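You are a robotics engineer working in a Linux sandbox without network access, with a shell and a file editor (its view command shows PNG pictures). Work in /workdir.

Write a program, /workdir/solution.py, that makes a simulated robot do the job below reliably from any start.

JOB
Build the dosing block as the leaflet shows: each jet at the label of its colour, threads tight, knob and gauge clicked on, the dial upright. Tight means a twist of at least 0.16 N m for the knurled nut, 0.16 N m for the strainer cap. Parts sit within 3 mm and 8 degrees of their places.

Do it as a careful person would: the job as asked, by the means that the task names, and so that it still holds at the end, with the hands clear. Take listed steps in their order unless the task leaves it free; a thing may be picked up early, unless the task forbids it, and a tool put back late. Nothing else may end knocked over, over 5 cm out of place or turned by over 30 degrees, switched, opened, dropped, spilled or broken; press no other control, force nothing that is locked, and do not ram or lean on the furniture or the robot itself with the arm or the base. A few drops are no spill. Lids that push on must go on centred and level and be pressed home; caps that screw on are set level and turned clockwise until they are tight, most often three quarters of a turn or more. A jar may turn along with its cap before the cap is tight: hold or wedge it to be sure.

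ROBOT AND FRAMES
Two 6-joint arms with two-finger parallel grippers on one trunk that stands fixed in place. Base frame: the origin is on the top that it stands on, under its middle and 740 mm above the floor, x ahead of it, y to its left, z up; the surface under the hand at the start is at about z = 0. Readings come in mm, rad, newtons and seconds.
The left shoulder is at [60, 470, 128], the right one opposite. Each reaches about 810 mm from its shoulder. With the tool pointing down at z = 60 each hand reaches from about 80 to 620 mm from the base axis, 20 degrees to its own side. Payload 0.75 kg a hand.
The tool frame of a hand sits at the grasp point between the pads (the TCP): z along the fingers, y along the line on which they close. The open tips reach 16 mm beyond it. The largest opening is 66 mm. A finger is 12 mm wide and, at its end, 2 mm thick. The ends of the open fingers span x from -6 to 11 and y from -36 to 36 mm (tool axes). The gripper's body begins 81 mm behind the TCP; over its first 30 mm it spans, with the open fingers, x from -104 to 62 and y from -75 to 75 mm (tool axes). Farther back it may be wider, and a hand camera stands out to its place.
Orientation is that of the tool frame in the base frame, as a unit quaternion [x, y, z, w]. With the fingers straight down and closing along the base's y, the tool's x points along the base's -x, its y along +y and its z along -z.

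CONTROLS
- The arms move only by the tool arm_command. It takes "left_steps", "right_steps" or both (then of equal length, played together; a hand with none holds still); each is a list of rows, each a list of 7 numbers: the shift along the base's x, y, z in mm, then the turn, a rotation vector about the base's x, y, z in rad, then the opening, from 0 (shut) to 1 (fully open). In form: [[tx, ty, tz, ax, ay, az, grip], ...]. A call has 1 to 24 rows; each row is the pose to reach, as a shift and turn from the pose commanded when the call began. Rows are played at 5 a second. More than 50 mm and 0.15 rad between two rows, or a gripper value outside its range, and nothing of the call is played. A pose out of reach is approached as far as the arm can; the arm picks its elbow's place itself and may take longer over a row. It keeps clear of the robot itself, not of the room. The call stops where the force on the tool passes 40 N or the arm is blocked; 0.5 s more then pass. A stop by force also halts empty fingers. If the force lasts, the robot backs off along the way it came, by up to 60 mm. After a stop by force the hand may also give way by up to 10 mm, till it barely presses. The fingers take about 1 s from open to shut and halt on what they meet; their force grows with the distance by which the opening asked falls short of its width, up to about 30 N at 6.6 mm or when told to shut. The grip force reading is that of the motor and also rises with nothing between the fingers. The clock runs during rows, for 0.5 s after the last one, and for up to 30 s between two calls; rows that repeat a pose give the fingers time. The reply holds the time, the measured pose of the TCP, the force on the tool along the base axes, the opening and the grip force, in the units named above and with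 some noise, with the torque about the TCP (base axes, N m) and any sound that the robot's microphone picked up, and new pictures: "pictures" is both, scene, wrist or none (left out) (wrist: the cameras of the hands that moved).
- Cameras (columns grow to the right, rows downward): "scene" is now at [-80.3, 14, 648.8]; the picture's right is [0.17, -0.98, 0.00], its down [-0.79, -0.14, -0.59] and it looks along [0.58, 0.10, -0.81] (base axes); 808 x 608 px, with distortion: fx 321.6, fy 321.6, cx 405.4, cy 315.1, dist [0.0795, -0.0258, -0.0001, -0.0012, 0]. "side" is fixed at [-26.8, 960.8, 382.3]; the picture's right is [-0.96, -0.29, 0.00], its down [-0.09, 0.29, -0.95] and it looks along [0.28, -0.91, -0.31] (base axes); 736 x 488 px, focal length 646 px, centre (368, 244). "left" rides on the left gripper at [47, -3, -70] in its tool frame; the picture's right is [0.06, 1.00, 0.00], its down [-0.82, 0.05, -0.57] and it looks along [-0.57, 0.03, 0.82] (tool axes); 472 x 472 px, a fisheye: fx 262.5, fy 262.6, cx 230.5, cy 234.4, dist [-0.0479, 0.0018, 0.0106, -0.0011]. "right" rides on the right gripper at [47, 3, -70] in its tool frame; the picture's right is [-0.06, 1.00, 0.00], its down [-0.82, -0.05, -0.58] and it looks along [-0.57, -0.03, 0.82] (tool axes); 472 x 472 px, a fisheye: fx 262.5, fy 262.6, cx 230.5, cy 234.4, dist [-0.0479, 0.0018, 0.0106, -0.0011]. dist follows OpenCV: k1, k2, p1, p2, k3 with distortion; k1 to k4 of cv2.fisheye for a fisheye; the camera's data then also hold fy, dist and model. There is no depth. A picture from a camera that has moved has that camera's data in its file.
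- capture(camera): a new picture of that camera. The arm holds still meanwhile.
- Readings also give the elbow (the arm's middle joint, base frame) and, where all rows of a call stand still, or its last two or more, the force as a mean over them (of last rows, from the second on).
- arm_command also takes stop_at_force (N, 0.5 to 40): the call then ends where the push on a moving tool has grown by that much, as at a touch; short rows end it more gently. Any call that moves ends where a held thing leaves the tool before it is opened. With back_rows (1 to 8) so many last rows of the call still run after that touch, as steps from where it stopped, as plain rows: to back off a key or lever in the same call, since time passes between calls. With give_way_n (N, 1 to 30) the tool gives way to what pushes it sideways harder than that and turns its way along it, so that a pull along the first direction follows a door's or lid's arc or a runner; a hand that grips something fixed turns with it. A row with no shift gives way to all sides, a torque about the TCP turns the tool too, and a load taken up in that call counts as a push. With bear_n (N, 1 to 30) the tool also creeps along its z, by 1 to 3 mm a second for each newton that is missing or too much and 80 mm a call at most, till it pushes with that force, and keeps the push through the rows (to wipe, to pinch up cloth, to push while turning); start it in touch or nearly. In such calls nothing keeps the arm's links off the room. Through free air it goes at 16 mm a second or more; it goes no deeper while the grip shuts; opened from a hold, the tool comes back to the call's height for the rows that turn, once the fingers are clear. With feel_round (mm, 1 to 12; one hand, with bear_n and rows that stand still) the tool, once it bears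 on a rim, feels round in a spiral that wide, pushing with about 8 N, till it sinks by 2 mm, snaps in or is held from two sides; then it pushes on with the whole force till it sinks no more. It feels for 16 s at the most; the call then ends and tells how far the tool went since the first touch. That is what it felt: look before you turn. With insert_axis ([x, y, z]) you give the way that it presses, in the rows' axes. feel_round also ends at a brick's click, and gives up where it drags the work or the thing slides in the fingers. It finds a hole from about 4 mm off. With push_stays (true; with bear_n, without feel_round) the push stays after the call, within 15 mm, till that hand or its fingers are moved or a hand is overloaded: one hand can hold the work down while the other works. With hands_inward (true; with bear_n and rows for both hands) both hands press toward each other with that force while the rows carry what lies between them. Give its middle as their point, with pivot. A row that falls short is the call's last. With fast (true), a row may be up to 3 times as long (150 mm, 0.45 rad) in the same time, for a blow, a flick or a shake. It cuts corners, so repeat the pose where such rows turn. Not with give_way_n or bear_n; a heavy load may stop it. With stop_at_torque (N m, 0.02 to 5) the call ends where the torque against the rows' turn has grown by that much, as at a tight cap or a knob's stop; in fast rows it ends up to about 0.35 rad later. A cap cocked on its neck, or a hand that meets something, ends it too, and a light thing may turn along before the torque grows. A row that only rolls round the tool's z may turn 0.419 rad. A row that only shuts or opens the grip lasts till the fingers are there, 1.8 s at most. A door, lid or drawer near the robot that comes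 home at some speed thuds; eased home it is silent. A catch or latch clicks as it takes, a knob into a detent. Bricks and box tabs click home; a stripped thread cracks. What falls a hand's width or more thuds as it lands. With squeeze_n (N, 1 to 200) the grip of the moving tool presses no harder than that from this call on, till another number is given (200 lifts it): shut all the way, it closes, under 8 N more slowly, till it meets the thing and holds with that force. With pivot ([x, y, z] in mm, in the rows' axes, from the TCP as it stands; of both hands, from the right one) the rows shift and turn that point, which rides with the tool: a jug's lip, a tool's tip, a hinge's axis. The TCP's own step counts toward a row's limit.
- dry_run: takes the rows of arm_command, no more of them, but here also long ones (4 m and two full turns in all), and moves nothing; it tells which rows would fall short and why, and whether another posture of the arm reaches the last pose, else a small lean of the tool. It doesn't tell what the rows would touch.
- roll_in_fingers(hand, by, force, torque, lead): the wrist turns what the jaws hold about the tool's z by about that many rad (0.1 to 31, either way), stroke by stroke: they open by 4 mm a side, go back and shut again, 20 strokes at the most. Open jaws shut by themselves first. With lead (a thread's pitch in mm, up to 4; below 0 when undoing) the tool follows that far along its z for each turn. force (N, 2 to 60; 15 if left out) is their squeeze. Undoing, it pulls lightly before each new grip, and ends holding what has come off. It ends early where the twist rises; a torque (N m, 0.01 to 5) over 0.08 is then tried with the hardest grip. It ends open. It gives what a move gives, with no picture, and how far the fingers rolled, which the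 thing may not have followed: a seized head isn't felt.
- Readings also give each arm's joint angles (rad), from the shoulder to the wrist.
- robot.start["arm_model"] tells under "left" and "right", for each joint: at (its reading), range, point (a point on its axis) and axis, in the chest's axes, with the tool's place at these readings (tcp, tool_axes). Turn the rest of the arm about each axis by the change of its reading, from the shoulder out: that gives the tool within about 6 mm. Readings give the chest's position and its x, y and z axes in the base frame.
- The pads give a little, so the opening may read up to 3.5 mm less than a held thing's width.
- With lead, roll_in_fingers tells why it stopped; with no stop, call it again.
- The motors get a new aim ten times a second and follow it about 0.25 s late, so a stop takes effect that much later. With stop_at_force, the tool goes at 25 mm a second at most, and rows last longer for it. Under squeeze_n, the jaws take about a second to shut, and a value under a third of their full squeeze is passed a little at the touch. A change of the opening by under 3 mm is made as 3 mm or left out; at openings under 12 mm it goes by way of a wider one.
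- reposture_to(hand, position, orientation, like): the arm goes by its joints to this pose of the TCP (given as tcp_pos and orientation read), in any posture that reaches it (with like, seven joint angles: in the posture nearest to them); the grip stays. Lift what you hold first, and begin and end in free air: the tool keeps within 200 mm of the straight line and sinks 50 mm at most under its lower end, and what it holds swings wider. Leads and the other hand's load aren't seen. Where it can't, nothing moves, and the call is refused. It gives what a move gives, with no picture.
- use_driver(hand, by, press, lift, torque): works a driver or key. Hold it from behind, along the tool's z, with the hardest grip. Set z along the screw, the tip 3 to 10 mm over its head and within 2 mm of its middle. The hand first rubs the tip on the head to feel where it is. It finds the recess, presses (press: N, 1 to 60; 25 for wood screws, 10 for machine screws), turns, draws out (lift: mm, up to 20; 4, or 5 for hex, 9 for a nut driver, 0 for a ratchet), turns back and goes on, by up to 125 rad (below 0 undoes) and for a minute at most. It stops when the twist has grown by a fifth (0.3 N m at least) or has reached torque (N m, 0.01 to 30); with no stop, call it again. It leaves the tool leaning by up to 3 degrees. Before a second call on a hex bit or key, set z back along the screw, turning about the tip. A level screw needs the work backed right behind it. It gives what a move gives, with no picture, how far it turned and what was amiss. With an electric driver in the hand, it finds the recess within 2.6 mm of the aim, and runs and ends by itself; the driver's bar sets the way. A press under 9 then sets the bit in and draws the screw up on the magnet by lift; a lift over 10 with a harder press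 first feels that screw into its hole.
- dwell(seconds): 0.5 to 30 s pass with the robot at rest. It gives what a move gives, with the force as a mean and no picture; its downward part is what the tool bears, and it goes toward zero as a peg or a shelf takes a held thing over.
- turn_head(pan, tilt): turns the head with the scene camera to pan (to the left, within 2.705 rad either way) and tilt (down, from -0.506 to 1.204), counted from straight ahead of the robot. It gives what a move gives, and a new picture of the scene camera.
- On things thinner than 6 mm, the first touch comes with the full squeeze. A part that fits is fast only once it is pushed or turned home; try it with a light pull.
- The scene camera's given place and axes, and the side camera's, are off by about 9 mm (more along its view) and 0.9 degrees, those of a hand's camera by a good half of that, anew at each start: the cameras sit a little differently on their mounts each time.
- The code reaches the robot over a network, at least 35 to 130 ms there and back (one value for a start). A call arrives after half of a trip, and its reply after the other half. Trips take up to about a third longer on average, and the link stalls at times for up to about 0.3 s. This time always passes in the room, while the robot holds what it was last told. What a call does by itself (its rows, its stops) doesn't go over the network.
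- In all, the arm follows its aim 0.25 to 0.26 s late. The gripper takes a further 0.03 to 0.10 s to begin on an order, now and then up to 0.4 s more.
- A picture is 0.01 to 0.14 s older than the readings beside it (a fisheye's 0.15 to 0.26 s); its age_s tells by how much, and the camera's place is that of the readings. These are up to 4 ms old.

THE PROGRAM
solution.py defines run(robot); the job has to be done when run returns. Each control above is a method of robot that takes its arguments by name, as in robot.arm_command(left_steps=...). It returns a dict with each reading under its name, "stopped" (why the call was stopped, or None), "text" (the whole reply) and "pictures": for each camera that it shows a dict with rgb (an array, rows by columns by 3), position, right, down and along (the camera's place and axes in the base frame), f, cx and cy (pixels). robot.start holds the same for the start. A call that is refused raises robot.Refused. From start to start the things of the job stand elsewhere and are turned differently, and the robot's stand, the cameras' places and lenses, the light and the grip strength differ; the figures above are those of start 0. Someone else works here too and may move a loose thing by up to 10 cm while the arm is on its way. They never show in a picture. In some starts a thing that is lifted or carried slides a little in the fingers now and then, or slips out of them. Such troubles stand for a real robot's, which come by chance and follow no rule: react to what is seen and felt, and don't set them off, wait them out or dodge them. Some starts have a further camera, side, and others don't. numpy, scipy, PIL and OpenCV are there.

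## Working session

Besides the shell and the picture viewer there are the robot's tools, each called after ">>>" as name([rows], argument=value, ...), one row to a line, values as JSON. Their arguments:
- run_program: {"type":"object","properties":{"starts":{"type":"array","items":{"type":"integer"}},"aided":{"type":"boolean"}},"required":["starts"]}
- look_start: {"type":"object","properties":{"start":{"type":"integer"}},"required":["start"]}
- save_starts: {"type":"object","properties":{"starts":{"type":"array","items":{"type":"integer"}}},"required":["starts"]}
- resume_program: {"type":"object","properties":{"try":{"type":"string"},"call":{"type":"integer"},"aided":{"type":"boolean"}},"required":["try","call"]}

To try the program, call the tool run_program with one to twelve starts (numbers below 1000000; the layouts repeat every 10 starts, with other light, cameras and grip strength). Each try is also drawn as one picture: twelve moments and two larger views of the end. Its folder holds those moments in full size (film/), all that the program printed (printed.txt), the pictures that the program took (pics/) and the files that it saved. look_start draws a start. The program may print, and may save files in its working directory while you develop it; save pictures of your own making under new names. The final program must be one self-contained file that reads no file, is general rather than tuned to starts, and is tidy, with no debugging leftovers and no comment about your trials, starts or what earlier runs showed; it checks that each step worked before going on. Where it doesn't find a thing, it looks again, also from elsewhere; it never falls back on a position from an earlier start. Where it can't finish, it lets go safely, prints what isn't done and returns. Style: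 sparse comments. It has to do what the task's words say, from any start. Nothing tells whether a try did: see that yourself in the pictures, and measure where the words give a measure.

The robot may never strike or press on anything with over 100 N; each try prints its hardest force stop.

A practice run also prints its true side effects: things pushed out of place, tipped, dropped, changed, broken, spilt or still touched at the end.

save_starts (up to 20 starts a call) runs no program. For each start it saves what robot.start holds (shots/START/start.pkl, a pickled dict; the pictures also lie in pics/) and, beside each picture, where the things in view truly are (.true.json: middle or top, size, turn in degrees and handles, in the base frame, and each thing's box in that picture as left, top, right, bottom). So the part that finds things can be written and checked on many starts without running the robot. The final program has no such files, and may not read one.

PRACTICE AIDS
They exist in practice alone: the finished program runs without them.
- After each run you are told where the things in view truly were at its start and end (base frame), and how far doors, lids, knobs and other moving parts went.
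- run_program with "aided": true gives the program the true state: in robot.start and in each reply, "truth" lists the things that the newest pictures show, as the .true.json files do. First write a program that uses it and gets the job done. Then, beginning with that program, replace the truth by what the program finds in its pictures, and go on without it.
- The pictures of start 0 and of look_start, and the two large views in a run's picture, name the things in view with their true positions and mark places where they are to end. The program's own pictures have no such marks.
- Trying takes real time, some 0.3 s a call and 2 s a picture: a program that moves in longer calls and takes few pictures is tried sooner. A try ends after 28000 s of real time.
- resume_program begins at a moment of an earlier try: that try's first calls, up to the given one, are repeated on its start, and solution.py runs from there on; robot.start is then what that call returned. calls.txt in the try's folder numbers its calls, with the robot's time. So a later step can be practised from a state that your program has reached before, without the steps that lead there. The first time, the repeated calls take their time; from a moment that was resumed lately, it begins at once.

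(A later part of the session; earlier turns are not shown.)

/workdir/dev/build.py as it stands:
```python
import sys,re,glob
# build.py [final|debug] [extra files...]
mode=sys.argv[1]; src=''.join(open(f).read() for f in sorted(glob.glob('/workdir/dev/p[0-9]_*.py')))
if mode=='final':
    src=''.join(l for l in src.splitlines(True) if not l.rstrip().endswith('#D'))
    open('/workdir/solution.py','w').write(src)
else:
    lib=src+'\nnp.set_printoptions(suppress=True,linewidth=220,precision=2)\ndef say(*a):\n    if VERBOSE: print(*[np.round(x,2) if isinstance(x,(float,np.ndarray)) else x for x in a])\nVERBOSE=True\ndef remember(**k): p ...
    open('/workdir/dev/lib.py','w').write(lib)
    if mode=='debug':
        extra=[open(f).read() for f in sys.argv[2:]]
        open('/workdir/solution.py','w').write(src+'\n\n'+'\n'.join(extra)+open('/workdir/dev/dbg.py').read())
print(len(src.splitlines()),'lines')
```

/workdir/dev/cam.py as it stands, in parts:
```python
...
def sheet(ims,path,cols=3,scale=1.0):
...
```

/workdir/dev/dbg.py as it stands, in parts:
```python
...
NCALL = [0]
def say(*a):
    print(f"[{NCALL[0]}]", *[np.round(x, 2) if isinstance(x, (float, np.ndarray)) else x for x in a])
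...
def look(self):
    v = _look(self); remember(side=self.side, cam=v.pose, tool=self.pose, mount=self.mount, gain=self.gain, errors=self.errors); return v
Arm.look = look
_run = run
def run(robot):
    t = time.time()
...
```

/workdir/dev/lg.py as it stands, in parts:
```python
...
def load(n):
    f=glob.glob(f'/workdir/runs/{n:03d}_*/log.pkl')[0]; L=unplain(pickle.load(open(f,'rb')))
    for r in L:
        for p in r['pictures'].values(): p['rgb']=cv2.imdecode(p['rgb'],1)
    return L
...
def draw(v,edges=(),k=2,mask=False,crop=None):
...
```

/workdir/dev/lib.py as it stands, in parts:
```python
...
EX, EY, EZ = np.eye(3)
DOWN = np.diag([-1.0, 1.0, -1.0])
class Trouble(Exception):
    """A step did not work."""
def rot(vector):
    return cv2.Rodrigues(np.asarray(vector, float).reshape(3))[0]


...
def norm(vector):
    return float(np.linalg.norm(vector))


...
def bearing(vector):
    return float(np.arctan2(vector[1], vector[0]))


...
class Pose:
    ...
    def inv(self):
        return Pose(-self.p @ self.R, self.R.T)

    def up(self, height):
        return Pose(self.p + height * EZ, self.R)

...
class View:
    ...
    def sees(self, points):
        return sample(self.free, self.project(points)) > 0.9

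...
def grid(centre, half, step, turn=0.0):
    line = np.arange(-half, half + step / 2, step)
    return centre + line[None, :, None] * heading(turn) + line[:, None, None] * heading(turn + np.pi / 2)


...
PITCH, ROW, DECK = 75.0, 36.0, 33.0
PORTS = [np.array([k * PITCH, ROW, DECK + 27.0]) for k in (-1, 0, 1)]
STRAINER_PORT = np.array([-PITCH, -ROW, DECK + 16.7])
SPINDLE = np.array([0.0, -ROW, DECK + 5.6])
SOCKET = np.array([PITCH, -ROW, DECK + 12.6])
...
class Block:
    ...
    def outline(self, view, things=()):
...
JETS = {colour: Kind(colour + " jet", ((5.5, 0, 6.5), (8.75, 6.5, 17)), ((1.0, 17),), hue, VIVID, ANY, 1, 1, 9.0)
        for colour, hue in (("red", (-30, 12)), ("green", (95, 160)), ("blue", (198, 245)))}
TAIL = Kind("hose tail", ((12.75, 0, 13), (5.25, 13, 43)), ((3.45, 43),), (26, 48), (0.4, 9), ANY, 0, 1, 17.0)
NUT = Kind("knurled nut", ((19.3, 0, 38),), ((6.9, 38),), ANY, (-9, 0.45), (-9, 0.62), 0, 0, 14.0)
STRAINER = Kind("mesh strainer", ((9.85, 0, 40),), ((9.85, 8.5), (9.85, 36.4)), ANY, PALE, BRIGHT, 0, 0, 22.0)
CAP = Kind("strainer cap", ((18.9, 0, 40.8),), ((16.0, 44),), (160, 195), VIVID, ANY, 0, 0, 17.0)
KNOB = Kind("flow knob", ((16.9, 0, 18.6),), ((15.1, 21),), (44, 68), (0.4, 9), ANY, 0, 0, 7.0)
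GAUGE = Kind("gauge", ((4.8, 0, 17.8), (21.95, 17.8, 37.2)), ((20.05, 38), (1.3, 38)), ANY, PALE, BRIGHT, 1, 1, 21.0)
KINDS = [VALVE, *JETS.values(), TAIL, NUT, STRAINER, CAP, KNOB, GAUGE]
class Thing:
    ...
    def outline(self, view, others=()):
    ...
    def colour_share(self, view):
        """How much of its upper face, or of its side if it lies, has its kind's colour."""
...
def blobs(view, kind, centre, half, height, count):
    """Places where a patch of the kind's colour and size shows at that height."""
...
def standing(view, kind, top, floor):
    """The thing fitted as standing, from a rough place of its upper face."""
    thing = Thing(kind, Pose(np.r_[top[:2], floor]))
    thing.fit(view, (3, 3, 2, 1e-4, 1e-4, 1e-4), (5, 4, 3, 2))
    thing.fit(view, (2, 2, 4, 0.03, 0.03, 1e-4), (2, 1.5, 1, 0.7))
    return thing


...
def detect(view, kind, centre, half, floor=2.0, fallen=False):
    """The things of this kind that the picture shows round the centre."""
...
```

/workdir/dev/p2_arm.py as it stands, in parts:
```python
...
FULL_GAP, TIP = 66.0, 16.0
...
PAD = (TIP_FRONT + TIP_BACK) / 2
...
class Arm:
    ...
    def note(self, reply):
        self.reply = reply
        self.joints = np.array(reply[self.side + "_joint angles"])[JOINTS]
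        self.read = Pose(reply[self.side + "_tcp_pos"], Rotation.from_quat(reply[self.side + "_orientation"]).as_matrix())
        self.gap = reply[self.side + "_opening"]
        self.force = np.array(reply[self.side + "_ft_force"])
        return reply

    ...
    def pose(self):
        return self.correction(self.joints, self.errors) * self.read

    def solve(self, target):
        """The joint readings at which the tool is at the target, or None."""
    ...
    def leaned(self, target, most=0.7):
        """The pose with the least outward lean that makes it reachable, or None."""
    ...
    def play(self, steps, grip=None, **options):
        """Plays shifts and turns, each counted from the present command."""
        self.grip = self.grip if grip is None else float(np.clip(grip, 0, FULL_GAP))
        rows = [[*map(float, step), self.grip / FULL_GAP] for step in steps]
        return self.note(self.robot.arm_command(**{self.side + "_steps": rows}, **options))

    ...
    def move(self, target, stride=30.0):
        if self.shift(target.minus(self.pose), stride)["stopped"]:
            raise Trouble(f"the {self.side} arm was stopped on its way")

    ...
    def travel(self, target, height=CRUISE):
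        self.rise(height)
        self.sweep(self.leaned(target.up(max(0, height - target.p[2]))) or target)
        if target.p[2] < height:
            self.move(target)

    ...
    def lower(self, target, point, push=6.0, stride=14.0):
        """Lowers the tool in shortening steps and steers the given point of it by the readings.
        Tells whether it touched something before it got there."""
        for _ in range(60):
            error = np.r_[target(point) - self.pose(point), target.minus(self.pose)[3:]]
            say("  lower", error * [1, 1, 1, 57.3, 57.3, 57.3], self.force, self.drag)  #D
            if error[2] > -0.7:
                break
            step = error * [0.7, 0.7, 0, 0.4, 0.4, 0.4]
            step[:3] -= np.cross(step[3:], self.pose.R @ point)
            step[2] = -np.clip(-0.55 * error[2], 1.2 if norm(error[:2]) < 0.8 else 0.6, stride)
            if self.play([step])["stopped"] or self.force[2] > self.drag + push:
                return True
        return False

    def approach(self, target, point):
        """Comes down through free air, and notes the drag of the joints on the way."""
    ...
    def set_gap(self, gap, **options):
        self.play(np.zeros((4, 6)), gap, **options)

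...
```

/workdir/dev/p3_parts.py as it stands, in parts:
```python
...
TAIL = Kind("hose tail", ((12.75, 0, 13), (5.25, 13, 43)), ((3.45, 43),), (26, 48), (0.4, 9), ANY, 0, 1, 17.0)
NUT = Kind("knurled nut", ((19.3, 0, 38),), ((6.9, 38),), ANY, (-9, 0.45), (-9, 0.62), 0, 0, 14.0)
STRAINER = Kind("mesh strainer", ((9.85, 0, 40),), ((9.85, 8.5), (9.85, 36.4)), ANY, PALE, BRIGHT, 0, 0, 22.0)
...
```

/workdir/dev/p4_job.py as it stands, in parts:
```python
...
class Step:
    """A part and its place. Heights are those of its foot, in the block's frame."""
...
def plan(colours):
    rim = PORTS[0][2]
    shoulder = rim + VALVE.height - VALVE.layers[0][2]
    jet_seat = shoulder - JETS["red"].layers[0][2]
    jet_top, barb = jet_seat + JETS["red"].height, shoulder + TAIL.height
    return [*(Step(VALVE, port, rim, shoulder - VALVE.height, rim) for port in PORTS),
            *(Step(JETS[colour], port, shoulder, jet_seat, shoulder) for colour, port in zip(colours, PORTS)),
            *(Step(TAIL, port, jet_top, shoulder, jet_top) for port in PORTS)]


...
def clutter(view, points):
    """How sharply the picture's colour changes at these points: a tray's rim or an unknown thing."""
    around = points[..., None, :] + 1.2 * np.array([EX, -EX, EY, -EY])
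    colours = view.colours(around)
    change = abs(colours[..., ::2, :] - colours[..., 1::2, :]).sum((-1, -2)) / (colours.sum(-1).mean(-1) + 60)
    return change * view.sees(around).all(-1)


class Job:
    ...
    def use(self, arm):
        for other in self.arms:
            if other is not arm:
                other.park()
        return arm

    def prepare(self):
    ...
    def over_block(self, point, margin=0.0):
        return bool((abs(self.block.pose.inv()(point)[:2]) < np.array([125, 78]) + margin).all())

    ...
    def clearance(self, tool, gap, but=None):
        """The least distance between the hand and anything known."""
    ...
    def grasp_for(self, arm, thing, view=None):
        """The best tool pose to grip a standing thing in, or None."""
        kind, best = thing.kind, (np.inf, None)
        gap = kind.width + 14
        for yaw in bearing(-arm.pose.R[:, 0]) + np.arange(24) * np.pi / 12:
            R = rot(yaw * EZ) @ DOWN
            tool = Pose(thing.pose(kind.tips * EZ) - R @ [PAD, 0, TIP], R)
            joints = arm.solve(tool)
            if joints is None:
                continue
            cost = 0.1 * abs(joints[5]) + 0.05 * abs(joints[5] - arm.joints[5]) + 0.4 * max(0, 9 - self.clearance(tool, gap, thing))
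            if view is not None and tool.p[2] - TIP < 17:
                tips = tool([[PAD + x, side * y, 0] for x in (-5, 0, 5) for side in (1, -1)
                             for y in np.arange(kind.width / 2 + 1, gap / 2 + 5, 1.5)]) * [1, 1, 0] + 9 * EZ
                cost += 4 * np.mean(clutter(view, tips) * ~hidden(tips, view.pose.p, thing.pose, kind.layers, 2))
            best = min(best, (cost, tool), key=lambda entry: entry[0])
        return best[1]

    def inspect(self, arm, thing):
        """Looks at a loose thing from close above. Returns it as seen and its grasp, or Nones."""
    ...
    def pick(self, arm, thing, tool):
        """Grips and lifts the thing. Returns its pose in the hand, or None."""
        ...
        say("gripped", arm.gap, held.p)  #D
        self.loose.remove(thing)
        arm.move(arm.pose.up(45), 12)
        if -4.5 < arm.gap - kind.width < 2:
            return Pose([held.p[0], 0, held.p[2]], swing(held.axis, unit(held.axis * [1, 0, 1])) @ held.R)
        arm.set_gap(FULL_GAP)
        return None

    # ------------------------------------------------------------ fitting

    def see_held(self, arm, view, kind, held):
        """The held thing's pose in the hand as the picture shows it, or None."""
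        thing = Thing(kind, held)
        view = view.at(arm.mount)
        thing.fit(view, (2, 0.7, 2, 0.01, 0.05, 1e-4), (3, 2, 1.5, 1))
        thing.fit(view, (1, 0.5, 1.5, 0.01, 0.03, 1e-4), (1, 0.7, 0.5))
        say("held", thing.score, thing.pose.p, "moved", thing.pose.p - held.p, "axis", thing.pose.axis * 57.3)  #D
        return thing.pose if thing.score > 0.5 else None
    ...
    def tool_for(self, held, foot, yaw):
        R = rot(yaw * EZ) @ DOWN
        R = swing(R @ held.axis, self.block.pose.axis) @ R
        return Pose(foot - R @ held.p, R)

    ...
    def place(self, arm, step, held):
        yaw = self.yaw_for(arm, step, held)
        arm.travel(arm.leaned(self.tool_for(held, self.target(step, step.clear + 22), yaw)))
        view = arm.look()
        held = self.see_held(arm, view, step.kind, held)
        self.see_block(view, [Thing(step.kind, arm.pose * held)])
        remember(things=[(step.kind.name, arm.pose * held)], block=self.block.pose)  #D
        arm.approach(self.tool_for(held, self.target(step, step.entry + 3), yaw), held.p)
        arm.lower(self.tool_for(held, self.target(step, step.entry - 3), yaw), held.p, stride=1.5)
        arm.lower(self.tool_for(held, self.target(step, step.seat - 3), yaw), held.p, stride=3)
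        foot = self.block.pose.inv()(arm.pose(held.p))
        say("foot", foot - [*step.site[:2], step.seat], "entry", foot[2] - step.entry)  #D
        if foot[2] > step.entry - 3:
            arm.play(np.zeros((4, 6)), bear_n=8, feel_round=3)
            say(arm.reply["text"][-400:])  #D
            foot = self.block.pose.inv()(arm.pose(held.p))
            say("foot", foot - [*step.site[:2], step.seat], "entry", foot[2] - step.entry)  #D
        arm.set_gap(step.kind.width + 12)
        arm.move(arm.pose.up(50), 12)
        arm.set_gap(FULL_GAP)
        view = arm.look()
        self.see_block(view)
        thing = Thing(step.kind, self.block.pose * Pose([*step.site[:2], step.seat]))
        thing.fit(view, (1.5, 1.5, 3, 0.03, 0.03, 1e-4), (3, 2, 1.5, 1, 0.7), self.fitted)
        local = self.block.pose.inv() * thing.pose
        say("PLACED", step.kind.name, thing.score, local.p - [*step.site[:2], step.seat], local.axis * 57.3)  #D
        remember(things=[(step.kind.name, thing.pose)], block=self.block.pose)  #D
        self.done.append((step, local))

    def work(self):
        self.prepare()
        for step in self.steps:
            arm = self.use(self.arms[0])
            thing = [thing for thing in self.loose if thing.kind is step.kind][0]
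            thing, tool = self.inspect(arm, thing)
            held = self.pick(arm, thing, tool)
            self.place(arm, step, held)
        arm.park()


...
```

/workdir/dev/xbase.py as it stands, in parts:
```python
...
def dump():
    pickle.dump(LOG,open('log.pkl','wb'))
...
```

View /workdir/runs/011_start0/film.png

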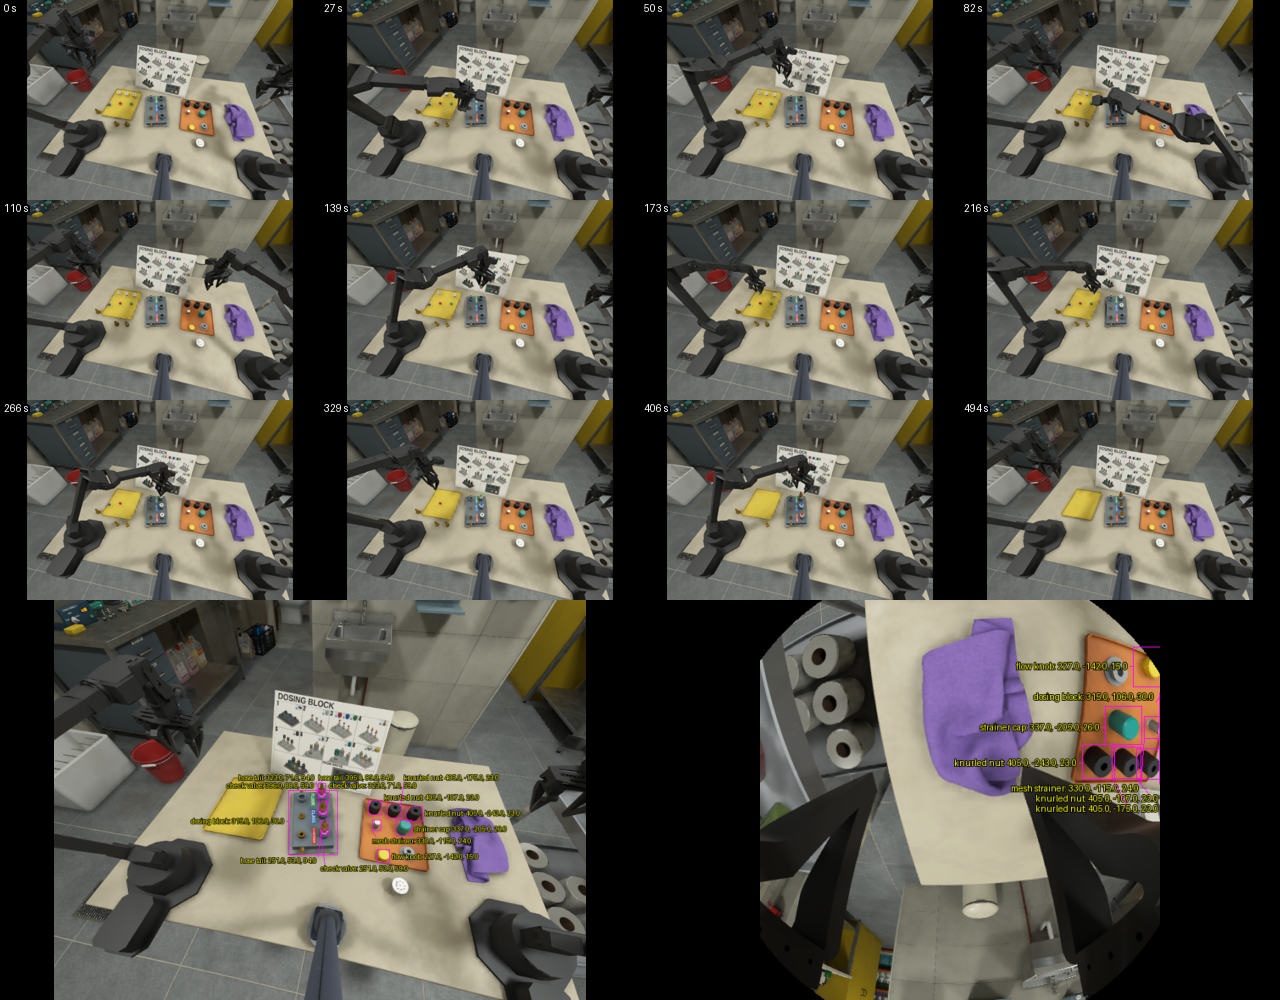

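```bash
cd /workdir/dev; python - <<'E'
s=open('dbg.py').read()
s=s.replace('''_run = run
''','''class Freezer(pickle.Pickler):
    def persistent_id(s, o):
        if isinstance(o, type) and o.__module__ == Pose.__module__: return ("class", o.__name__)
        if isinstance(o, Kind): return ("kind", o.name)
        if isinstance(o, Step): return ("step", [x is o for x in s.job.steps].index(True), s.job.block.colours)
        if isinstance(o, Spy): return ("robot",)
        if isinstance(o, dict) and "text" in o and "pictures" in o: return ("reply",)
class Thawer(pickle.Unpickler):
    def persistent_load(s, p):
        if p[0] == "class": return globals()[p[1]]
        if p[0] == "kind": return [k for k in KINDS if k.name == p[1]][0]
        if p[0] == "step":
            s.steps = s.steps or plan(p[2]); return s.steps[p[1]]
        return s.robot if p[0] == "robot" else s.robot.start
def checkpoint(job):
    if not globals().get("SAVE"): return
    with open(f"state_{NCALL[0]}.pkl", "wb") as f:
        p = Freezer(f); p.job = job; p.dump(job)
    say("checkpoint", len(job.done))
def restore(robot, path):
    t = Thawer(open(path, "rb")); t.robot, t.steps = robot, None; job = t.load(); job.steps = t.steps or plan(job.block.colours)
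    NCALL[0] = int(path.split("_")[-1][:-4]); return job
_run = run
''')
open('dbg.py','w').write(s)

s=open('p4_job.py').read()
s=s.replace('''            *(Step(TAIL, port, jet_top, shoulder, jet_top) for port in PORTS)]
''','''            *(Step(TAIL, port, jet_top, shoulder, jet_top) for port in PORTS),
            *(Step(NUT, port, rim, 48.0, barb, "screw") for port in PORTS),
            Step(STRAINER, STRAINER_PORT, STRAINER_PORT[2], DECK, STRAINER_PORT[2]),
            Step(CAP, STRAINER_PORT, STRAINER_PORT[2], DECK + 2, DECK + STRAINER.height, "screw"),
            Step(GAUGE, SOCKET, SOCKET[2], DECK, SOCKET[2], "click"),
            Step(KNOB, SPINDLE, SPINDLE[2] + 12, SPINDLE[2], SPINDLE[2] + 12, "click")]
''')
s=s.replace('''            tool = Pose(thing.pose(kind.tips * EZ) - R @ [PAD, 0, TIP], R)
''','''            tool = Pose(thing.pose(kind.tips * EZ) - R @ [0 if kind in (NUT, CAP) else PAD, 0, TIP], R)
''')
s=s.replace('''    # ------------------------------------------------------------ fitting
''','''    def free_spot(self, arms, near):
        """A bare, flat place on the table that these arms reach."""
        points = grid(np.array([250.0, 0, 1]) + near * [0, 1, 0], 220, 2.5)
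        disc = cv2.getStructuringElement(cv2.MORPH_ELLIPSE, (29, 29))
        rough = np.min([cv2.dilate(cv2.blur(np.where(view.sees(points), clutter(view, points), 1), (2, 2)), disc)
                        for view in self.views], 0)
        options = []
        for point, roughness in zip(points[::5, ::5].reshape(-1, 3), rough[::5, ::5].ravel()):
            room = min([norm((thing.middle - point)[:2]) - thing.kind.radius for thing in self.loose] + [norm(point) - 75])
            if room > 45 and not self.over_block(point, 30):
                edge = np.max(abs(self.block.pose.inv()(point)[:2]) - [125, 78])
                options.append((20 * max(roughness, 0.05) + norm(point - near) / 400 - min(room, edge, 75) / 30, point))
        for _, point in sorted(options, key=lambda option: option[0]):
            if all(arm.solve(Pose(point + 90 * EZ, rot(bearing(point - arm.chain.shoulder) * EZ) @ DOWN)) is not None for arm in arms):
                say("spot", point, _)  #D
                return point
        raise Trouble("there is no free place on the table")

    def put_down(self, arm, kind, held, spot):
        """Stands the held thing on the table."""
        options = []
        for yaw in np.arange(24) * np.pi / 12:
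            tool = self.tool_for(held, spot, yaw)
            joints = arm.solve(tool)
            if joints is not None:
                options.append((0.1 * abs(joints[5]) + 0.4 * max(0, 20 - self.clearance(tool, kind.width + 14)), yaw))
        yaw = min(options)[1]
        arm.travel(arm.leaned(self.tool_for(held, spot + 35 * EZ, yaw)))
        held = self.see_held(arm, arm.look(), kind, held)
        arm.approach(self.tool_for(held, spot + 8 * EZ, yaw), held.p)
        arm.lower(self.tool_for(held, spot - 9 * EZ, yaw), held.p, push=2.5, stride=1.5)
        thing = Thing(kind, arm.pose * held)
        say("put down", thing.pose.p, thing.pose.axis * 57.3)  #D
        arm.set_gap(kind.width + 14)
        arm.move(arm.pose.up(55), 12)
        self.loose.append(thing)
        return thing

    # ------------------------------------------------------------ fitting
''')
s=s.replace('''        if foot[2] > step.entry - 3:
''','''        checkpoint(self)  #D
        if step.fastening == "screw":
            self.screw(arm, step, held)
        elif step.fastening == "click":
            self.click(arm, step, held)
        elif foot[2] > step.entry - 3:
''')
s=s.replace('''    def work(self):
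        self.prepare()
        for step in self.steps:
            arm = self.use(self.arms[0])
            thing = [thing for thing in self.loose if thing.kind is step.kind][0]
            thing, tool = self.inspect(arm, thing)
''','''    def screw(self, arm, step, held):
        for _ in range(2):
            arm.note(self.robot.roll_in_fingers(hand=arm.side, by=9.0, torque=0.25, lead=3.0))
            say(arm.reply["text"], self.block.pose.inv()(arm.pose(held.p)) - [*step.site[:2], 0])  #D

    def click(self, arm, step, held):
        for _ in range(12):
            arm.play([[0, 0, -1.5, 0, 0, 0]])
            say(arm.force, self.block.pose.inv()(arm.pose(held.p)) - [*step.site[:2], 0], [l for l in arm.reply["text"].splitlines() if not l.startswith(("left", "right", "chest", "head", "time"))])  #D
            if arm.force[2] > 30:
                break
        while arm.force[2] > 6:
            arm.play([[0, 0, 2, 0, 0, 0]])

    def work(self):
        if not self.steps:
            self.prepare()
        for step in self.steps[len(self.done):]:
            checkpoint(self)  #D
            arm = self.arms[0]
            thing = [thing for thing in self.loose if thing.kind is step.kind][0]
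            if self.grasp_for(arm, thing) is None:
                other = self.use(self.arms[1])
                held = self.pick(other, *self.inspect(other, thing))
                thing = self.put_down(other, step.kind, held, self.free_spot(self.arms, np.array([200.0, 0, 0])))
            thing, tool = self.inspect(self.use(arm), thing)
''')
open('p4_job.py','w').write(s)
s=open('p2_arm.py').read()
s=s.replace('''            say("  lower", error * [1, 1, 1, 57.3, 57.3, 57.3], self.force, self.drag)  #D''','''            say("  lower", error * [1, 1, 1, 57.3, 57.3, 57.3], self.force, self.drag)  #D''')
open('p2_arm.py','w').write(s)
E
echo "SAVE=True" > xs.py; python build.py debug xs.py
```

```text
1136 lines
```

>>> run_program(starts=[0], aided=true)

```text
start 0: the program ran to its end; ended at 253 s after 165 calls; force stops 0; side effects: none; picture: runs/012_start0/film.png
truly, at the start (base frame, mm): dosing block middle [315.0, 106.0, 30.0], turned -166.0 degrees; check valve middle [405.0, 417.0, 17.0], turned -90.0 degrees; green jet middle [330.0, 293.0, 13.0], turned -90.0 degrees; hose tail middle [223.0, 487.0, 22.0], turned 121.0 degrees; check valve middle [405.0, 355.0, 17.0], turned -90.0 degrees; blue jet middle [292.0, 442.0, 13.0], turned 66.0 degrees; hose tail middle [161.0, 328.0, 22.0], turned 124.0 degrees; check valve middle [405.0, 293.0, 17.0], turned -90.0 degrees; red jet middle [318.0, 372.0, 13.0], turned 178.0 degrees; hose tail middle [170.0, 262.0, 22.0], turned 39.0 degrees; mesh strainer middle [330.0, -115.0, 24.0], turned -90.0 degrees; knurled nut middle [405.0, -107.0, 23.0], turned -90.0 degrees; knurled nut middle [405.0, -175.0, 23.0], turned -90.0 degrees; knurled nut middle [405.0, -243.0, 23.0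], turned -90.0 degrees; strainer cap middle [337.0, -205.0, 26.0], turned -4.0 degrees; flow knob middle [227.0, -142.0, 15.0], turned 34.0 degrees
truly, at the end (base frame, mm): dosing block middle [315.0, 106.0, 30.0], turned -166.0 degrees; check valve middle [397.0, 88.0, 59.0], turned -92.0 degrees; green jet middle [330.0, 293.0, 13.0], turned -90.0 degrees; hose tail middle [223.0, 487.0, 22.0], turned 121.0 degrees; check valve middle [251.0, 53.0, 59.0], turned 165.0 degrees; blue jet middle [292.0, 442.0, 13.0], turned 66.0 degrees; hose tail middle [161.0, 328.0, 22.0], turned 124.0 degrees; check valve middle [324.0, 70.0, 59.0], turned -135.0 degrees; red jet middle [318.0, 372.0, 13.0], turned 178.0 degrees; hose tail middle [170.0, 262.0, 22.0], turned 39.0 degrees; mesh strainer middle [330.0, -115.0, 24.0], turned -90.0 degrees; knurled nut middle [405.0, -107.0, 23.0], turned -90.0 degrees; knurled nut middle [405.0, -175.0, 23.0], turned -90.0 degrees; knurled nut middle [405.0, -243.0, 23.0], turned -90.0 degrees; strainer cap middle [337.0, -205.0, 26.0], turned -4.0 degrees; flow knob middle [227.0, -142.0, 15.0], turned 34.0 degrees

[127] PLACED check valve 0.86 [-0.19  0.51  0.64] [ 0.42 -0.91 57.29]
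[127] checkpoint 2
[132] seen check valve [393.79 357.17   4.13] 0.65 0.95
[136]   lower [-0.67  0.16 -1.82  0.05  0.14  0.07] [ 1.1 -0.6  3.7] 3.7
[137]   lower [ 0.16 -0.14 -0.03  0.06  0.14  0.07] [ 1.2 -0.2  3.3] 3.7
[138] gripped 23.8 [ 2.81  0.07 32.53]
[143] held 0.68 [ 0.83  0.04 33.06] moved [-1.98  0.04  0.53] axis [ -0.02   0.13 -57.3 ]
[143] block 0.86 0.55 [-0.24 -0.43 -0.82] [-0.4  0.1 -0.1]
[143] block 0.85 0.55 [-0.01 -0.06 -0.05] [-0.1   0.02  0.03]
[145]   lower [-0.02 -0.15 -2.94 -0.01  0.05 -0.13] [-1.1  0.7  2.4] 3.0
[146]   lower [-0.5   0.52 -1.72  0.13 -0.01 -0.18] [ 0.6 -0.3  3.3] 3.0
[147]   lower [-0.38  0.44 -0.8   0.13 -0.01 -0.18] [-0.2 -1.1  3.2] 3.0
[148]   lower [-0.2   0.2   0.4   0.13 -0.   -0.18] [ 0.5 -0.4  3.1] 3.0
[148]   lower [-0.22  0.14 -5.6   0.13 -0.   -0.18] [ 0.5 -0.4  3.1] 3.0
[149]   lower [-0.13  0.18 -4.59  0.35  0.07 -0.17] [ 0.6 -1.1  3.2] 3.0
[150]   lower [ 0.37 -1.14 -1.43 -0.28 -0.2   0.13] [-2.5  6.6  1. ] 3.0
[151]   lower [ 0.35 -0.98 -1.24 -0.29 -0.2   0.13] [-3.1  6.1  1.8] 3.0
[152]   lower [ 0.1   0.13  0.58 -0.13 -0.26  0.14] [-2.7  3.1  1.6] 3.0
[152]   lower [  0.06   0.   -13.12  -0.13  -0.26   0.14] [-2.7  3.1  1.6] 3.0
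[153]   lower [  0.2    0.64 -12.    -0.06  -0.12   0.14] [-1.   0.2  3.7] 3.0
[154]   lower [-0.43  0.16 -7.86  0.1   0.08  0.25] [ 1.2 -2.4  2.6] 3.0
[155]   lower [-0.07  0.22 -6.44  0.13 -0.01 -0.  ] [ 0.5 -1.2  2.9] 3.0
[156]   lower [-0.37  0.41 -3.97 -0.    0.04 -0.15] [ 0.3 -0.4  3.6] 3.0
[157]   lower [-0.01  0.66 -2.74  0.14 -0.02 -0.15] [-0.6  0.1  8.5] 3.0
[158] foot [ 0.2   0.92 -0.28] entry -13.98
[158] checkpoint 2
[162] block 0.71 0.59 [0.17 0.27 0.42] [ 0.24 -0.21  0.  ]
[162] block 0.73 0.59 [0.02 0.01 0.02] [ 0.02 -0.06  0.01]
[162] PLACED check valve 0.9 [-0.32  0.24  0.62] [-0.43 -0.24 57.3 ]
[162] checkpoint 3
Traceback (most recent call last):
  File "solution.py", line 1196, in run
    try: _run(Spy(robot))
         ~~~~^^^^^^^^^^^^
  File "solution.py", line 1136, in run
    Job(robot).work()
    ~~~~~~~~~~~~~~~^^
  File "solution.py", line 1127, in work
    held = self.pick(other, *self.inspect(other, thing))
                             ~~~~~~~~~~~~^^^^^^^^^^^^^^
  File "solution.py", line 965, in inspect
    hover = tool.up(thing.kind.height - thing.kind.tips + 32)
            ^^^^^^^
AttributeError: 'NoneType' object has no attribute 'up'
calls 165 real 171 cpu 31 sim 252.8
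```

```bash
cd /workdir; grep "loose" runs/012*/printed.txt | cut -c1-900; ls runs/012*/; cat > /tmp/q.py <<'E'
import sys; sys.path.insert(0,'/workdir/dev')
from lg import *
L=load(12)
for r in L:
    if 'cam' in r and r['n']>20 and not any(k in r for k in('block',)):
        v=view(r); c=v.pose.p*[1,1,0]
        for t in detect(v,JETS['green'],c,250): print(r['n'],r['side'],t.pose.p,round(t.score,2))
E
cd dev; python /tmp/q.py
```

```text
[27] loose [('green jet', 509.0, 38.0, 1.0), ('hose tail', 151.0, 329.0, 0.0), ('hose tail', 160.0, 263.0, 1.0), ('green jet', 319.0, 294.0, 2.0), ('red jet', 307.0, 373.0, 3.0), ('blue jet', 280.0, 443.0, 2.0), ('check valve', 394.0, 419.0, 5.0), ('check valve', 395.0, 293.0, 2.0), ('check valve', 393.0, 357.0, 5.0)]
[55] loose [('green jet', 509.0, 38.0, 1.0), ('hose tail', 151.0, 329.0, 0.0), ('hose tail', 160.0, 263.0, 1.0), ('green jet', 319.0, 294.0, 2.0), ('red jet', 307.0, 373.0, 3.0), ('blue jet', 280.0, 443.0, 2.0), ('check valve', 394.0, 419.0, 5.0), ('check valve', 395.0, 293.0, 2.0), ('check valve', 393.0, 357.0, 5.0), ('knurled nut', 400.0, -103.0, 3.0), ('knurled nut', 403.0, -173.0, 3.0), ('mesh strainer', 327.0, -112.0, 2.0), ('flow knob', 223.0, -142.0, 6.0), ('gauge', 133.0, -185.0, 3.0), ('knurled nut', 403.0, -239.0, 3.0), ('strainer cap', 334.0, -201.0, 4.0)]
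calls.txt
film
film.png
log.pkl
pics
printed.txt
solution.py
state_123.pkl
state_127.pkl
state_158.pkl
state_162.pkl
state_55.pkl
state_89.pkl
state_93.pkl
23 left [404.47 121.21   2.97] 0.56
23 left [508.9   38.29   0.97] 0.57
25 left [320.12 294.57   1.98] 0.96
25 left [401.08 114.84   1.59] 0.57
27 left [319.02 293.75   1.93] 0.98
33 right [391.82 122.79   1.59] 0.59
35 right [405.04 135.24   0.92] 0.59
37 right [321.02 292.66   2.68] 0.97
37 right [402.41 133.35   1.94] 0.61
37 right [395.75 129.78  -0.05] 0.62
37 right [375.51 124.49   2.2 ] 0.68
39 right [410.92 135.81   3.03] 0.63
39 right [388.85 129.42   2.17] 0.6
43 right [414.59 128.48   2.4 ] 0.59
43 right [363.59 116.3    0.08] 0.62
43 right [384.06 120.37   0.84] 0.61
45 right [388.76 122.44   1.77] 0.59
48 right [386.14 129.11   1.57] 0.58
66 left [319.39 293.58   1.97] 0.9
98 left [319.57 294.81   5.07] 0.87
132 left [318.57 293.43   0.45] 0.92
```

```bash
cd /workdir/dev; python - <<'E'
s=open('p4_job.py').read()
s=s.replace('''thing = [thing for thing in self.loose if thing.kind is step.kind][0]''','''thing = max((thing for thing in self.loose if thing.kind is step.kind), key=lambda thing: thing.score)''')
open('p4_job.py','w').write(s)
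E
cat > res.sh <<'E'
# res.sh TRYDIR CALL [extra]
cd /workdir/dev
cat > xr.py <<F
SAVE=True
def run(robot):
    job=restore(robot,"$(ls -d /workdir/runs/$1*)/state_$2.pkl")
    ${3:-job.work()}
F
python build.py debug xr.py
E
bash res.sh 012 162; head -3 ../runs/012*/calls.txt | cut -c1-200; tail -5 ../runs/012*/calls.txt | cut -c1-200
```

```text
1136 lines
1 2.3 s arm_command
2 3.5 s arm_command
3 4.8 s arm_command
161 244.4 s arm_command
162 245.4 s arm_command
163 247.0 s arm_command
164 251.4 s arm_command
165 252.8 s arm_command
```

>>> resume_program(try="012_start0", call=162, aided=true)

```text
start 0: the program ran to its end; ended at 557 s after 251 calls; force stops 0; side effects: none; picture: runs/013_start0/film.png
truly, at the start (base frame, mm): dosing block middle [315.0, 106.0, 30.0], turned -166.0 degrees; check valve middle [405.0, 417.0, 17.0], turned -90.0 degrees; green jet middle [330.0, 293.0, 13.0], turned -90.0 degrees; hose tail middle [223.0, 487.0, 22.0], turned 121.0 degrees; check valve middle [405.0, 355.0, 17.0], turned -90.0 degrees; blue jet middle [292.0, 442.0, 13.0], turned 66.0 degrees; hose tail middle [161.0, 328.0, 22.0], turned 124.0 degrees; check valve middle [405.0, 293.0, 17.0], turned -90.0 degrees; red jet middle [318.0, 372.0, 13.0], turned 178.0 degrees; hose tail middle [170.0, 262.0, 22.0], turned 39.0 degrees; mesh strainer middle [330.0, -115.0, 24.0], turned -90.0 degrees; knurled nut middle [405.0, -107.0, 23.0], turned -90.0 degrees; knurled nut middle [405.0, -175.0, 23.0], turned -90.0 degrees; knurled nut middle [405.0, -243.0, 23.0], turned -90.0 degrees; strainer cap middle [337.0, -205.0, 26.0], turned -4.0 degrees; flow knob middle [227.0, -142.0, 15.0], turned 34.0 degrees
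truly, at the end (base frame, mm): dosing block middle [315.0, 106.0, 30.0], turned -166.0 degrees; check valve middle [396.0, 88.0, 59.0], turned -92.0 degrees; green jet middle [396.0, 88.0, 74.0], turned -75.0 degrees; hose tail middle [323.0, 70.0, 94.0], turned 46.0 degrees; check valve middle [251.0, 53.0, 59.0], turned 164.0 degrees; blue jet middle [323.0, 71.0, 74.0], turned 63.0 degrees; hose tail middle [396.0, 88.0, 94.0], turned 155.0 degrees; check valve middle [323.0, 71.0, 59.0], turned -135.0 degrees; red jet middle [251.0, 54.0, 74.0], turned 73.0 degrees; hose tail middle [252.0, 54.0, 94.0], turned -21.0 degrees; mesh strainer middle [330.0, -115.0, 24.0], turned -90.0 degrees; knurled nut middle [149.0, -68.0, 19.0], turned -61.0 degrees; knurled nut middle [405.0, -175.0, 23.0], turned -90.0 degrees; knurled nut middle [405.0, -243.0, 23.0], turned -90.0 degrees; strainer cap middle [337.0, -205.0, 26.0], turned -4.0 degrees; flow knob middle [227.0, -142.0, 15.0], turned 34.0 degrees
-0.06] [-0.5 -0.3  1.7] 2.9
[365]   lower [-0.39  1.03 -0.87  0.02  0.04 -0.06] [-0.6 -1.1  2.9] 2.9
[366]   lower [-0.45  0.74 -0.18  0.05 -0.06 -0.07] [ 0.5 -1.3  2.7] 2.9
[366]   lower [ -0.45   0.64 -10.68   0.05  -0.06  -0.07] [ 0.5 -1.3  2.7] 2.9
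[367]   lower [ 0.16 -0.17 -6.78 -0.09  0.   -0.06] [ 0.5 -2.4  3.2] 2.9
[368]   lower [ 0.36 -0.24 -5.17  0.16 -0.02  0.05] [ 0.  -1.2  2.7] 2.9
[369]   lower [ 0.1  -0.1  -2.88  0.06 -0.07 -0.05] [-0.2  0.1  3.7] 2.9
[370]   lower [ 0.02  0.21 -2.75  0.16 -0.03  0.05] [ 1.8 -2.5  8.2] 2.9
[371] foot [-0.53  0.64 -0.29] entry -10.79
[371] checkpoint 8
[375] block 0.84 0.58 [0.21 0.34 0.21] [-0.02 -0.02 -0.02]
[375] block 0.85 0.58 [0.01 0.   0.03] [-0.02  0.02  0.  ]
[375] PLACED hose tail 0.73 [-1.07 -0.21  0.69] [ 0.15  0.35 57.3 ]
[375] checkpoint 9
[381] seen knurled nut [ 398.73 -104.31    4.44] 0.45 0.86
[385]   lower [-0.52 -0.04 -3.26  0.07 -0.07 -0.03] [2.4 0.6 3.7] 3.7
[386]   lower [-0.45  0.06 -1.25  0.01  0.03 -0.04] [1.8 1.3 4.2] 3.7
[387]   lower [-0.24  0.52 -0.36  0.01  0.02 -0.05] [0.7 1.6 3.3] 3.7
[388] gripped 37.3 [-0.11  0.49 30.36]
[389] spot [142.5 -70.    1. ] -1.27
[393] held 0.85 [-1.16 -0.25 28.86] moved [-1.06 -0.25 -1.5 ] axis [  0.23   0.29 -57.3 ]
[395]   lower [-0.18 -0.31 -5.   -0.16 -0.   -0.09] [-0.1  1.6  4. ] 4.5
[396]   lower [-0.48 -0.49 -2.29 -0.08  0.06 -0.04] [-0.4  0.9  3. ] 4.5
[397]   lower [-0.85 -0.83 -0.7  -0.08  0.06 -0.05] [1.1 1.7 3.5] 4.5
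[398]   lower [-0.54 -0.7   0.21 -0.08  0.05 -0.06] [1.2 2.3 2.8] 4.5
[398]   lower [ -0.54  -0.7  -16.79  -0.08   0.05  -0.06] [1.2 2.3 2.8] 4.5
[399]   lower [ -0.6    0.58 -14.7   -0.08   0.05  -0.07] [0.1 1.2 4.4] 4.5
[400]   lower [ -0.25   0.83 -13.39  -0.01  -0.06   0.01] [0.3 0.  2.9] 4.5
[401]   lower [ -0.23   1.02 -10.77   0.15  -0.09   0.15] [-1.4 -3.   2.2] 4.5
[402]   lower [ 0.18  1.3  -9.15  0.46 -0.13  0.15] [-1.4 -4.3  3.7] 4.5
[403]   lower [ 0.1   0.11 -8.95  0.07 -0.01  0.24] [-1.5 -5.9  6.3] 4.5
[404] put down [142.55 -68.98   0.95] [ 0.04  0.38 57.3 ]
Traceback (most recent call last):
  File "solution.py", line 1199, in run
    try: _run(Spy(robot))
         ~~~~^^^^^^^^^^^^
  File "solution.py", line 1142, in run
    job.work()
    ~~~~~~~~^^
  File "solution.py", line 1130, in work
    held = self.pick(arm, thing, tool)
  File "solution.py", line 985, in pick
    kind = thing.kind
           ^^^^^^^^^^
AttributeError: 'NoneType' object has no attribute 'kind'
calls 413 real 202 cpu 11 sim 557.0
```

```bash
cd /workdir/dev; python - <<'E'
from lg import *
L=load(13); R=[r for r in L if 'cam' in r][-3:]
ims=[]
for r in R:
    v=view(r); print(r['n'],r['side'],r['tool'].p,r['tool'].axis,v.level); E=[]
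    for top in blobs(v,NUT,np.array([142,-69,0.]),120,40,6):
        t=standing(v,NUT,top,2); print('  ',t.pose.p,round(t.score,2),round(t.colour_share(v),2)); E.append(t.outline(v))
    ims.append(draw(v,E,1,True))
sheet(ims,'/tmp/a.png',3)
E
grep -v lower ../runs/013*/printed.txt | grep "held\|PLACED" | cut -c1-130
```

```text
381 right [ 400.69 -100.63   96.19] [ 0.    0.01 -1.  ] 105.99028778076172
393 right [140.5  -73.83  75.96] [ 0.    0.02 -1.  ] 122.46376037597656
   [141.25 -71.77   6.81] 0.26 1.0
   [180.79  41.32   1.02] 0.16 0.67
   [201.74  15.62  -0.13] 0.18 0.68
   [167.49 -18.91  -0.48] 0.13 0.96
   [ 116.09 -164.01    0.91] 0.23 0.0
   [139.73 -25.37   2.71] 0.12 0.99
413 left [143.99 -70.81  91.11] [-0.   -0.01 -1.  ] 158.77911376953125
   [200.66  20.67   0.26] 0.38 0.95
   [45.46 -5.71  3.19] 0.1 0.63
   [139.11 -67.32   1.59] 0.86 0.18
   [ 127.99 -147.71    3.55] 0.17 0.38
   [ 135.72 -136.47   -1.41] 0.29 0.26
[180] held 0.85 [ 1.06  0.06 26.9 ] moved [-1.59  0.06  1.36] axis [  3.04  -0.01 -57.22]
[195] PLACED green jet 0.98 [0.14 0.15 0.92] [ 0.4 -0.2 57.3]
[215] held 0.76 [ 2.7   0.19 25.99] moved [-1.03  0.19  1.3 ] axis [ -1.14   0.07 -57.29]
[234] PLACED blue jet 0.76 [ 0.19 -0.5  -0.12] [ 0.07  0.32 57.3 ]
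[250] held 0.94 [ 2.38  0.15 26.61] moved [-0.22  0.15  1.15] axis [ -4.05   0.02 -57.16]
[264] PLACED red jet 0.76 [-0.69  0.    0.18] [ 0.21  0.15 57.3 ]
[281] held 0.83 [ 2.3  0.1 34. ] moved [-0.42  0.1   1.03] axis [ -0.13  -0.09 -57.3 ]
[306] PLACED hose tail 0.72 [0.22 0.6  0.83] [-0.04 -0.28 57.3 ]
[323] held 0.85 [ 1.99  0.08 33.78] moved [-0.58  0.08  0.73] axis [ -0.19   0.   -57.3 ]
[340] PLACED hose tail 0.82 [ 0.88 -0.34  0.88] [ 0.26  0.04 57.3 ]
[357] held 0.9 [ 1.19  0.31 34.8 ] moved [-0.54  0.31  1.87] axis [ -0.03  -0.33 -57.3 ]
[375] PLACED hose tail 0.73 [-1.07 -0.21  0.69] [ 0.15  0.35 57.3 ]
[393] held 0.85 [-1.16 -0.25 28.86] moved [-1.06 -0.25 -1.5 ] axis [  0.23   0.29 -57.3 ]
    held = self.pick(arm, thing, tool)
```

View /tmp/a.png

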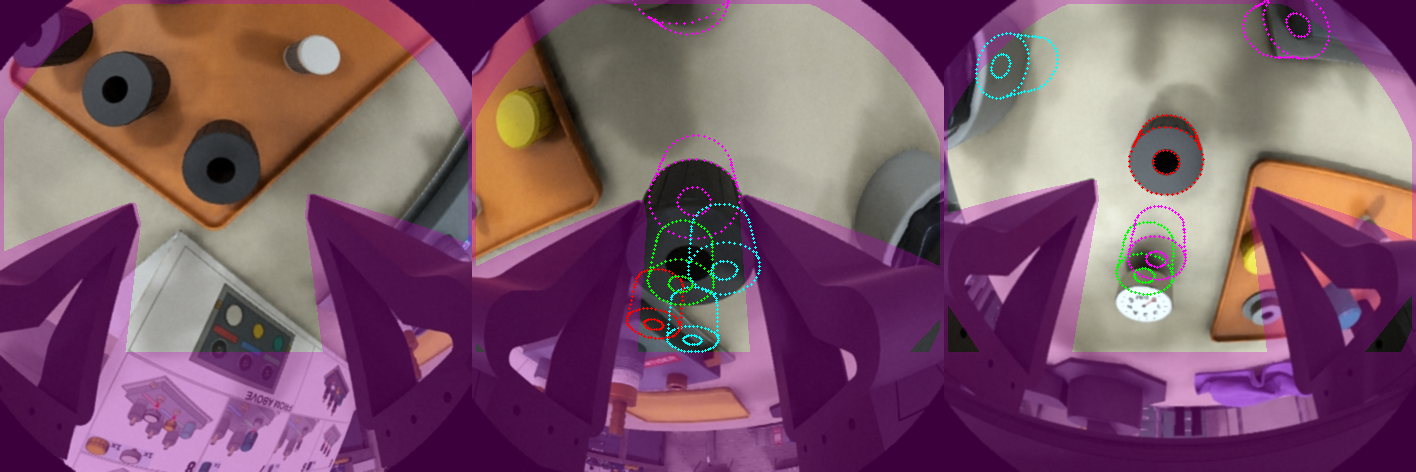

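```bash
cd /workdir/dev; sed -i 's/ANY, (-9, 0.45), (-9, 0.62), 0, 0, 14.0)/ANY, (-9, 0.45), (-9, 0.85), 0, 0, 14.0)/' p3_parts.py; python - <<'E'
s=open('p4_job.py').read()
s=s.replace("        for step in self.steps[len(self.done):]:\n","        for step in self.steps[len(self.done):STOP]:\n")
open('p4_job.py','w').write(s)
E
bash res.sh 013 375 "globals().update(STOP=10); job.work()"; tail -2 ../runs/013*/calls.txt; ls ../runs/013*/ | tr '\n' ' '
```

```text
1136 lines
412 556.0 s arm_command
413 557.0 s arm_command
calls.txt film film.png log.pkl pics printed.txt solution.py state_162.pkl state_191.pkl state_195.pkl state_230.pkl state_234.pkl state_260.pkl state_264.pkl state_302.pkl state_306.pkl state_336.pkl state_340.pkl state_371.pkl state_375.pkl 
```

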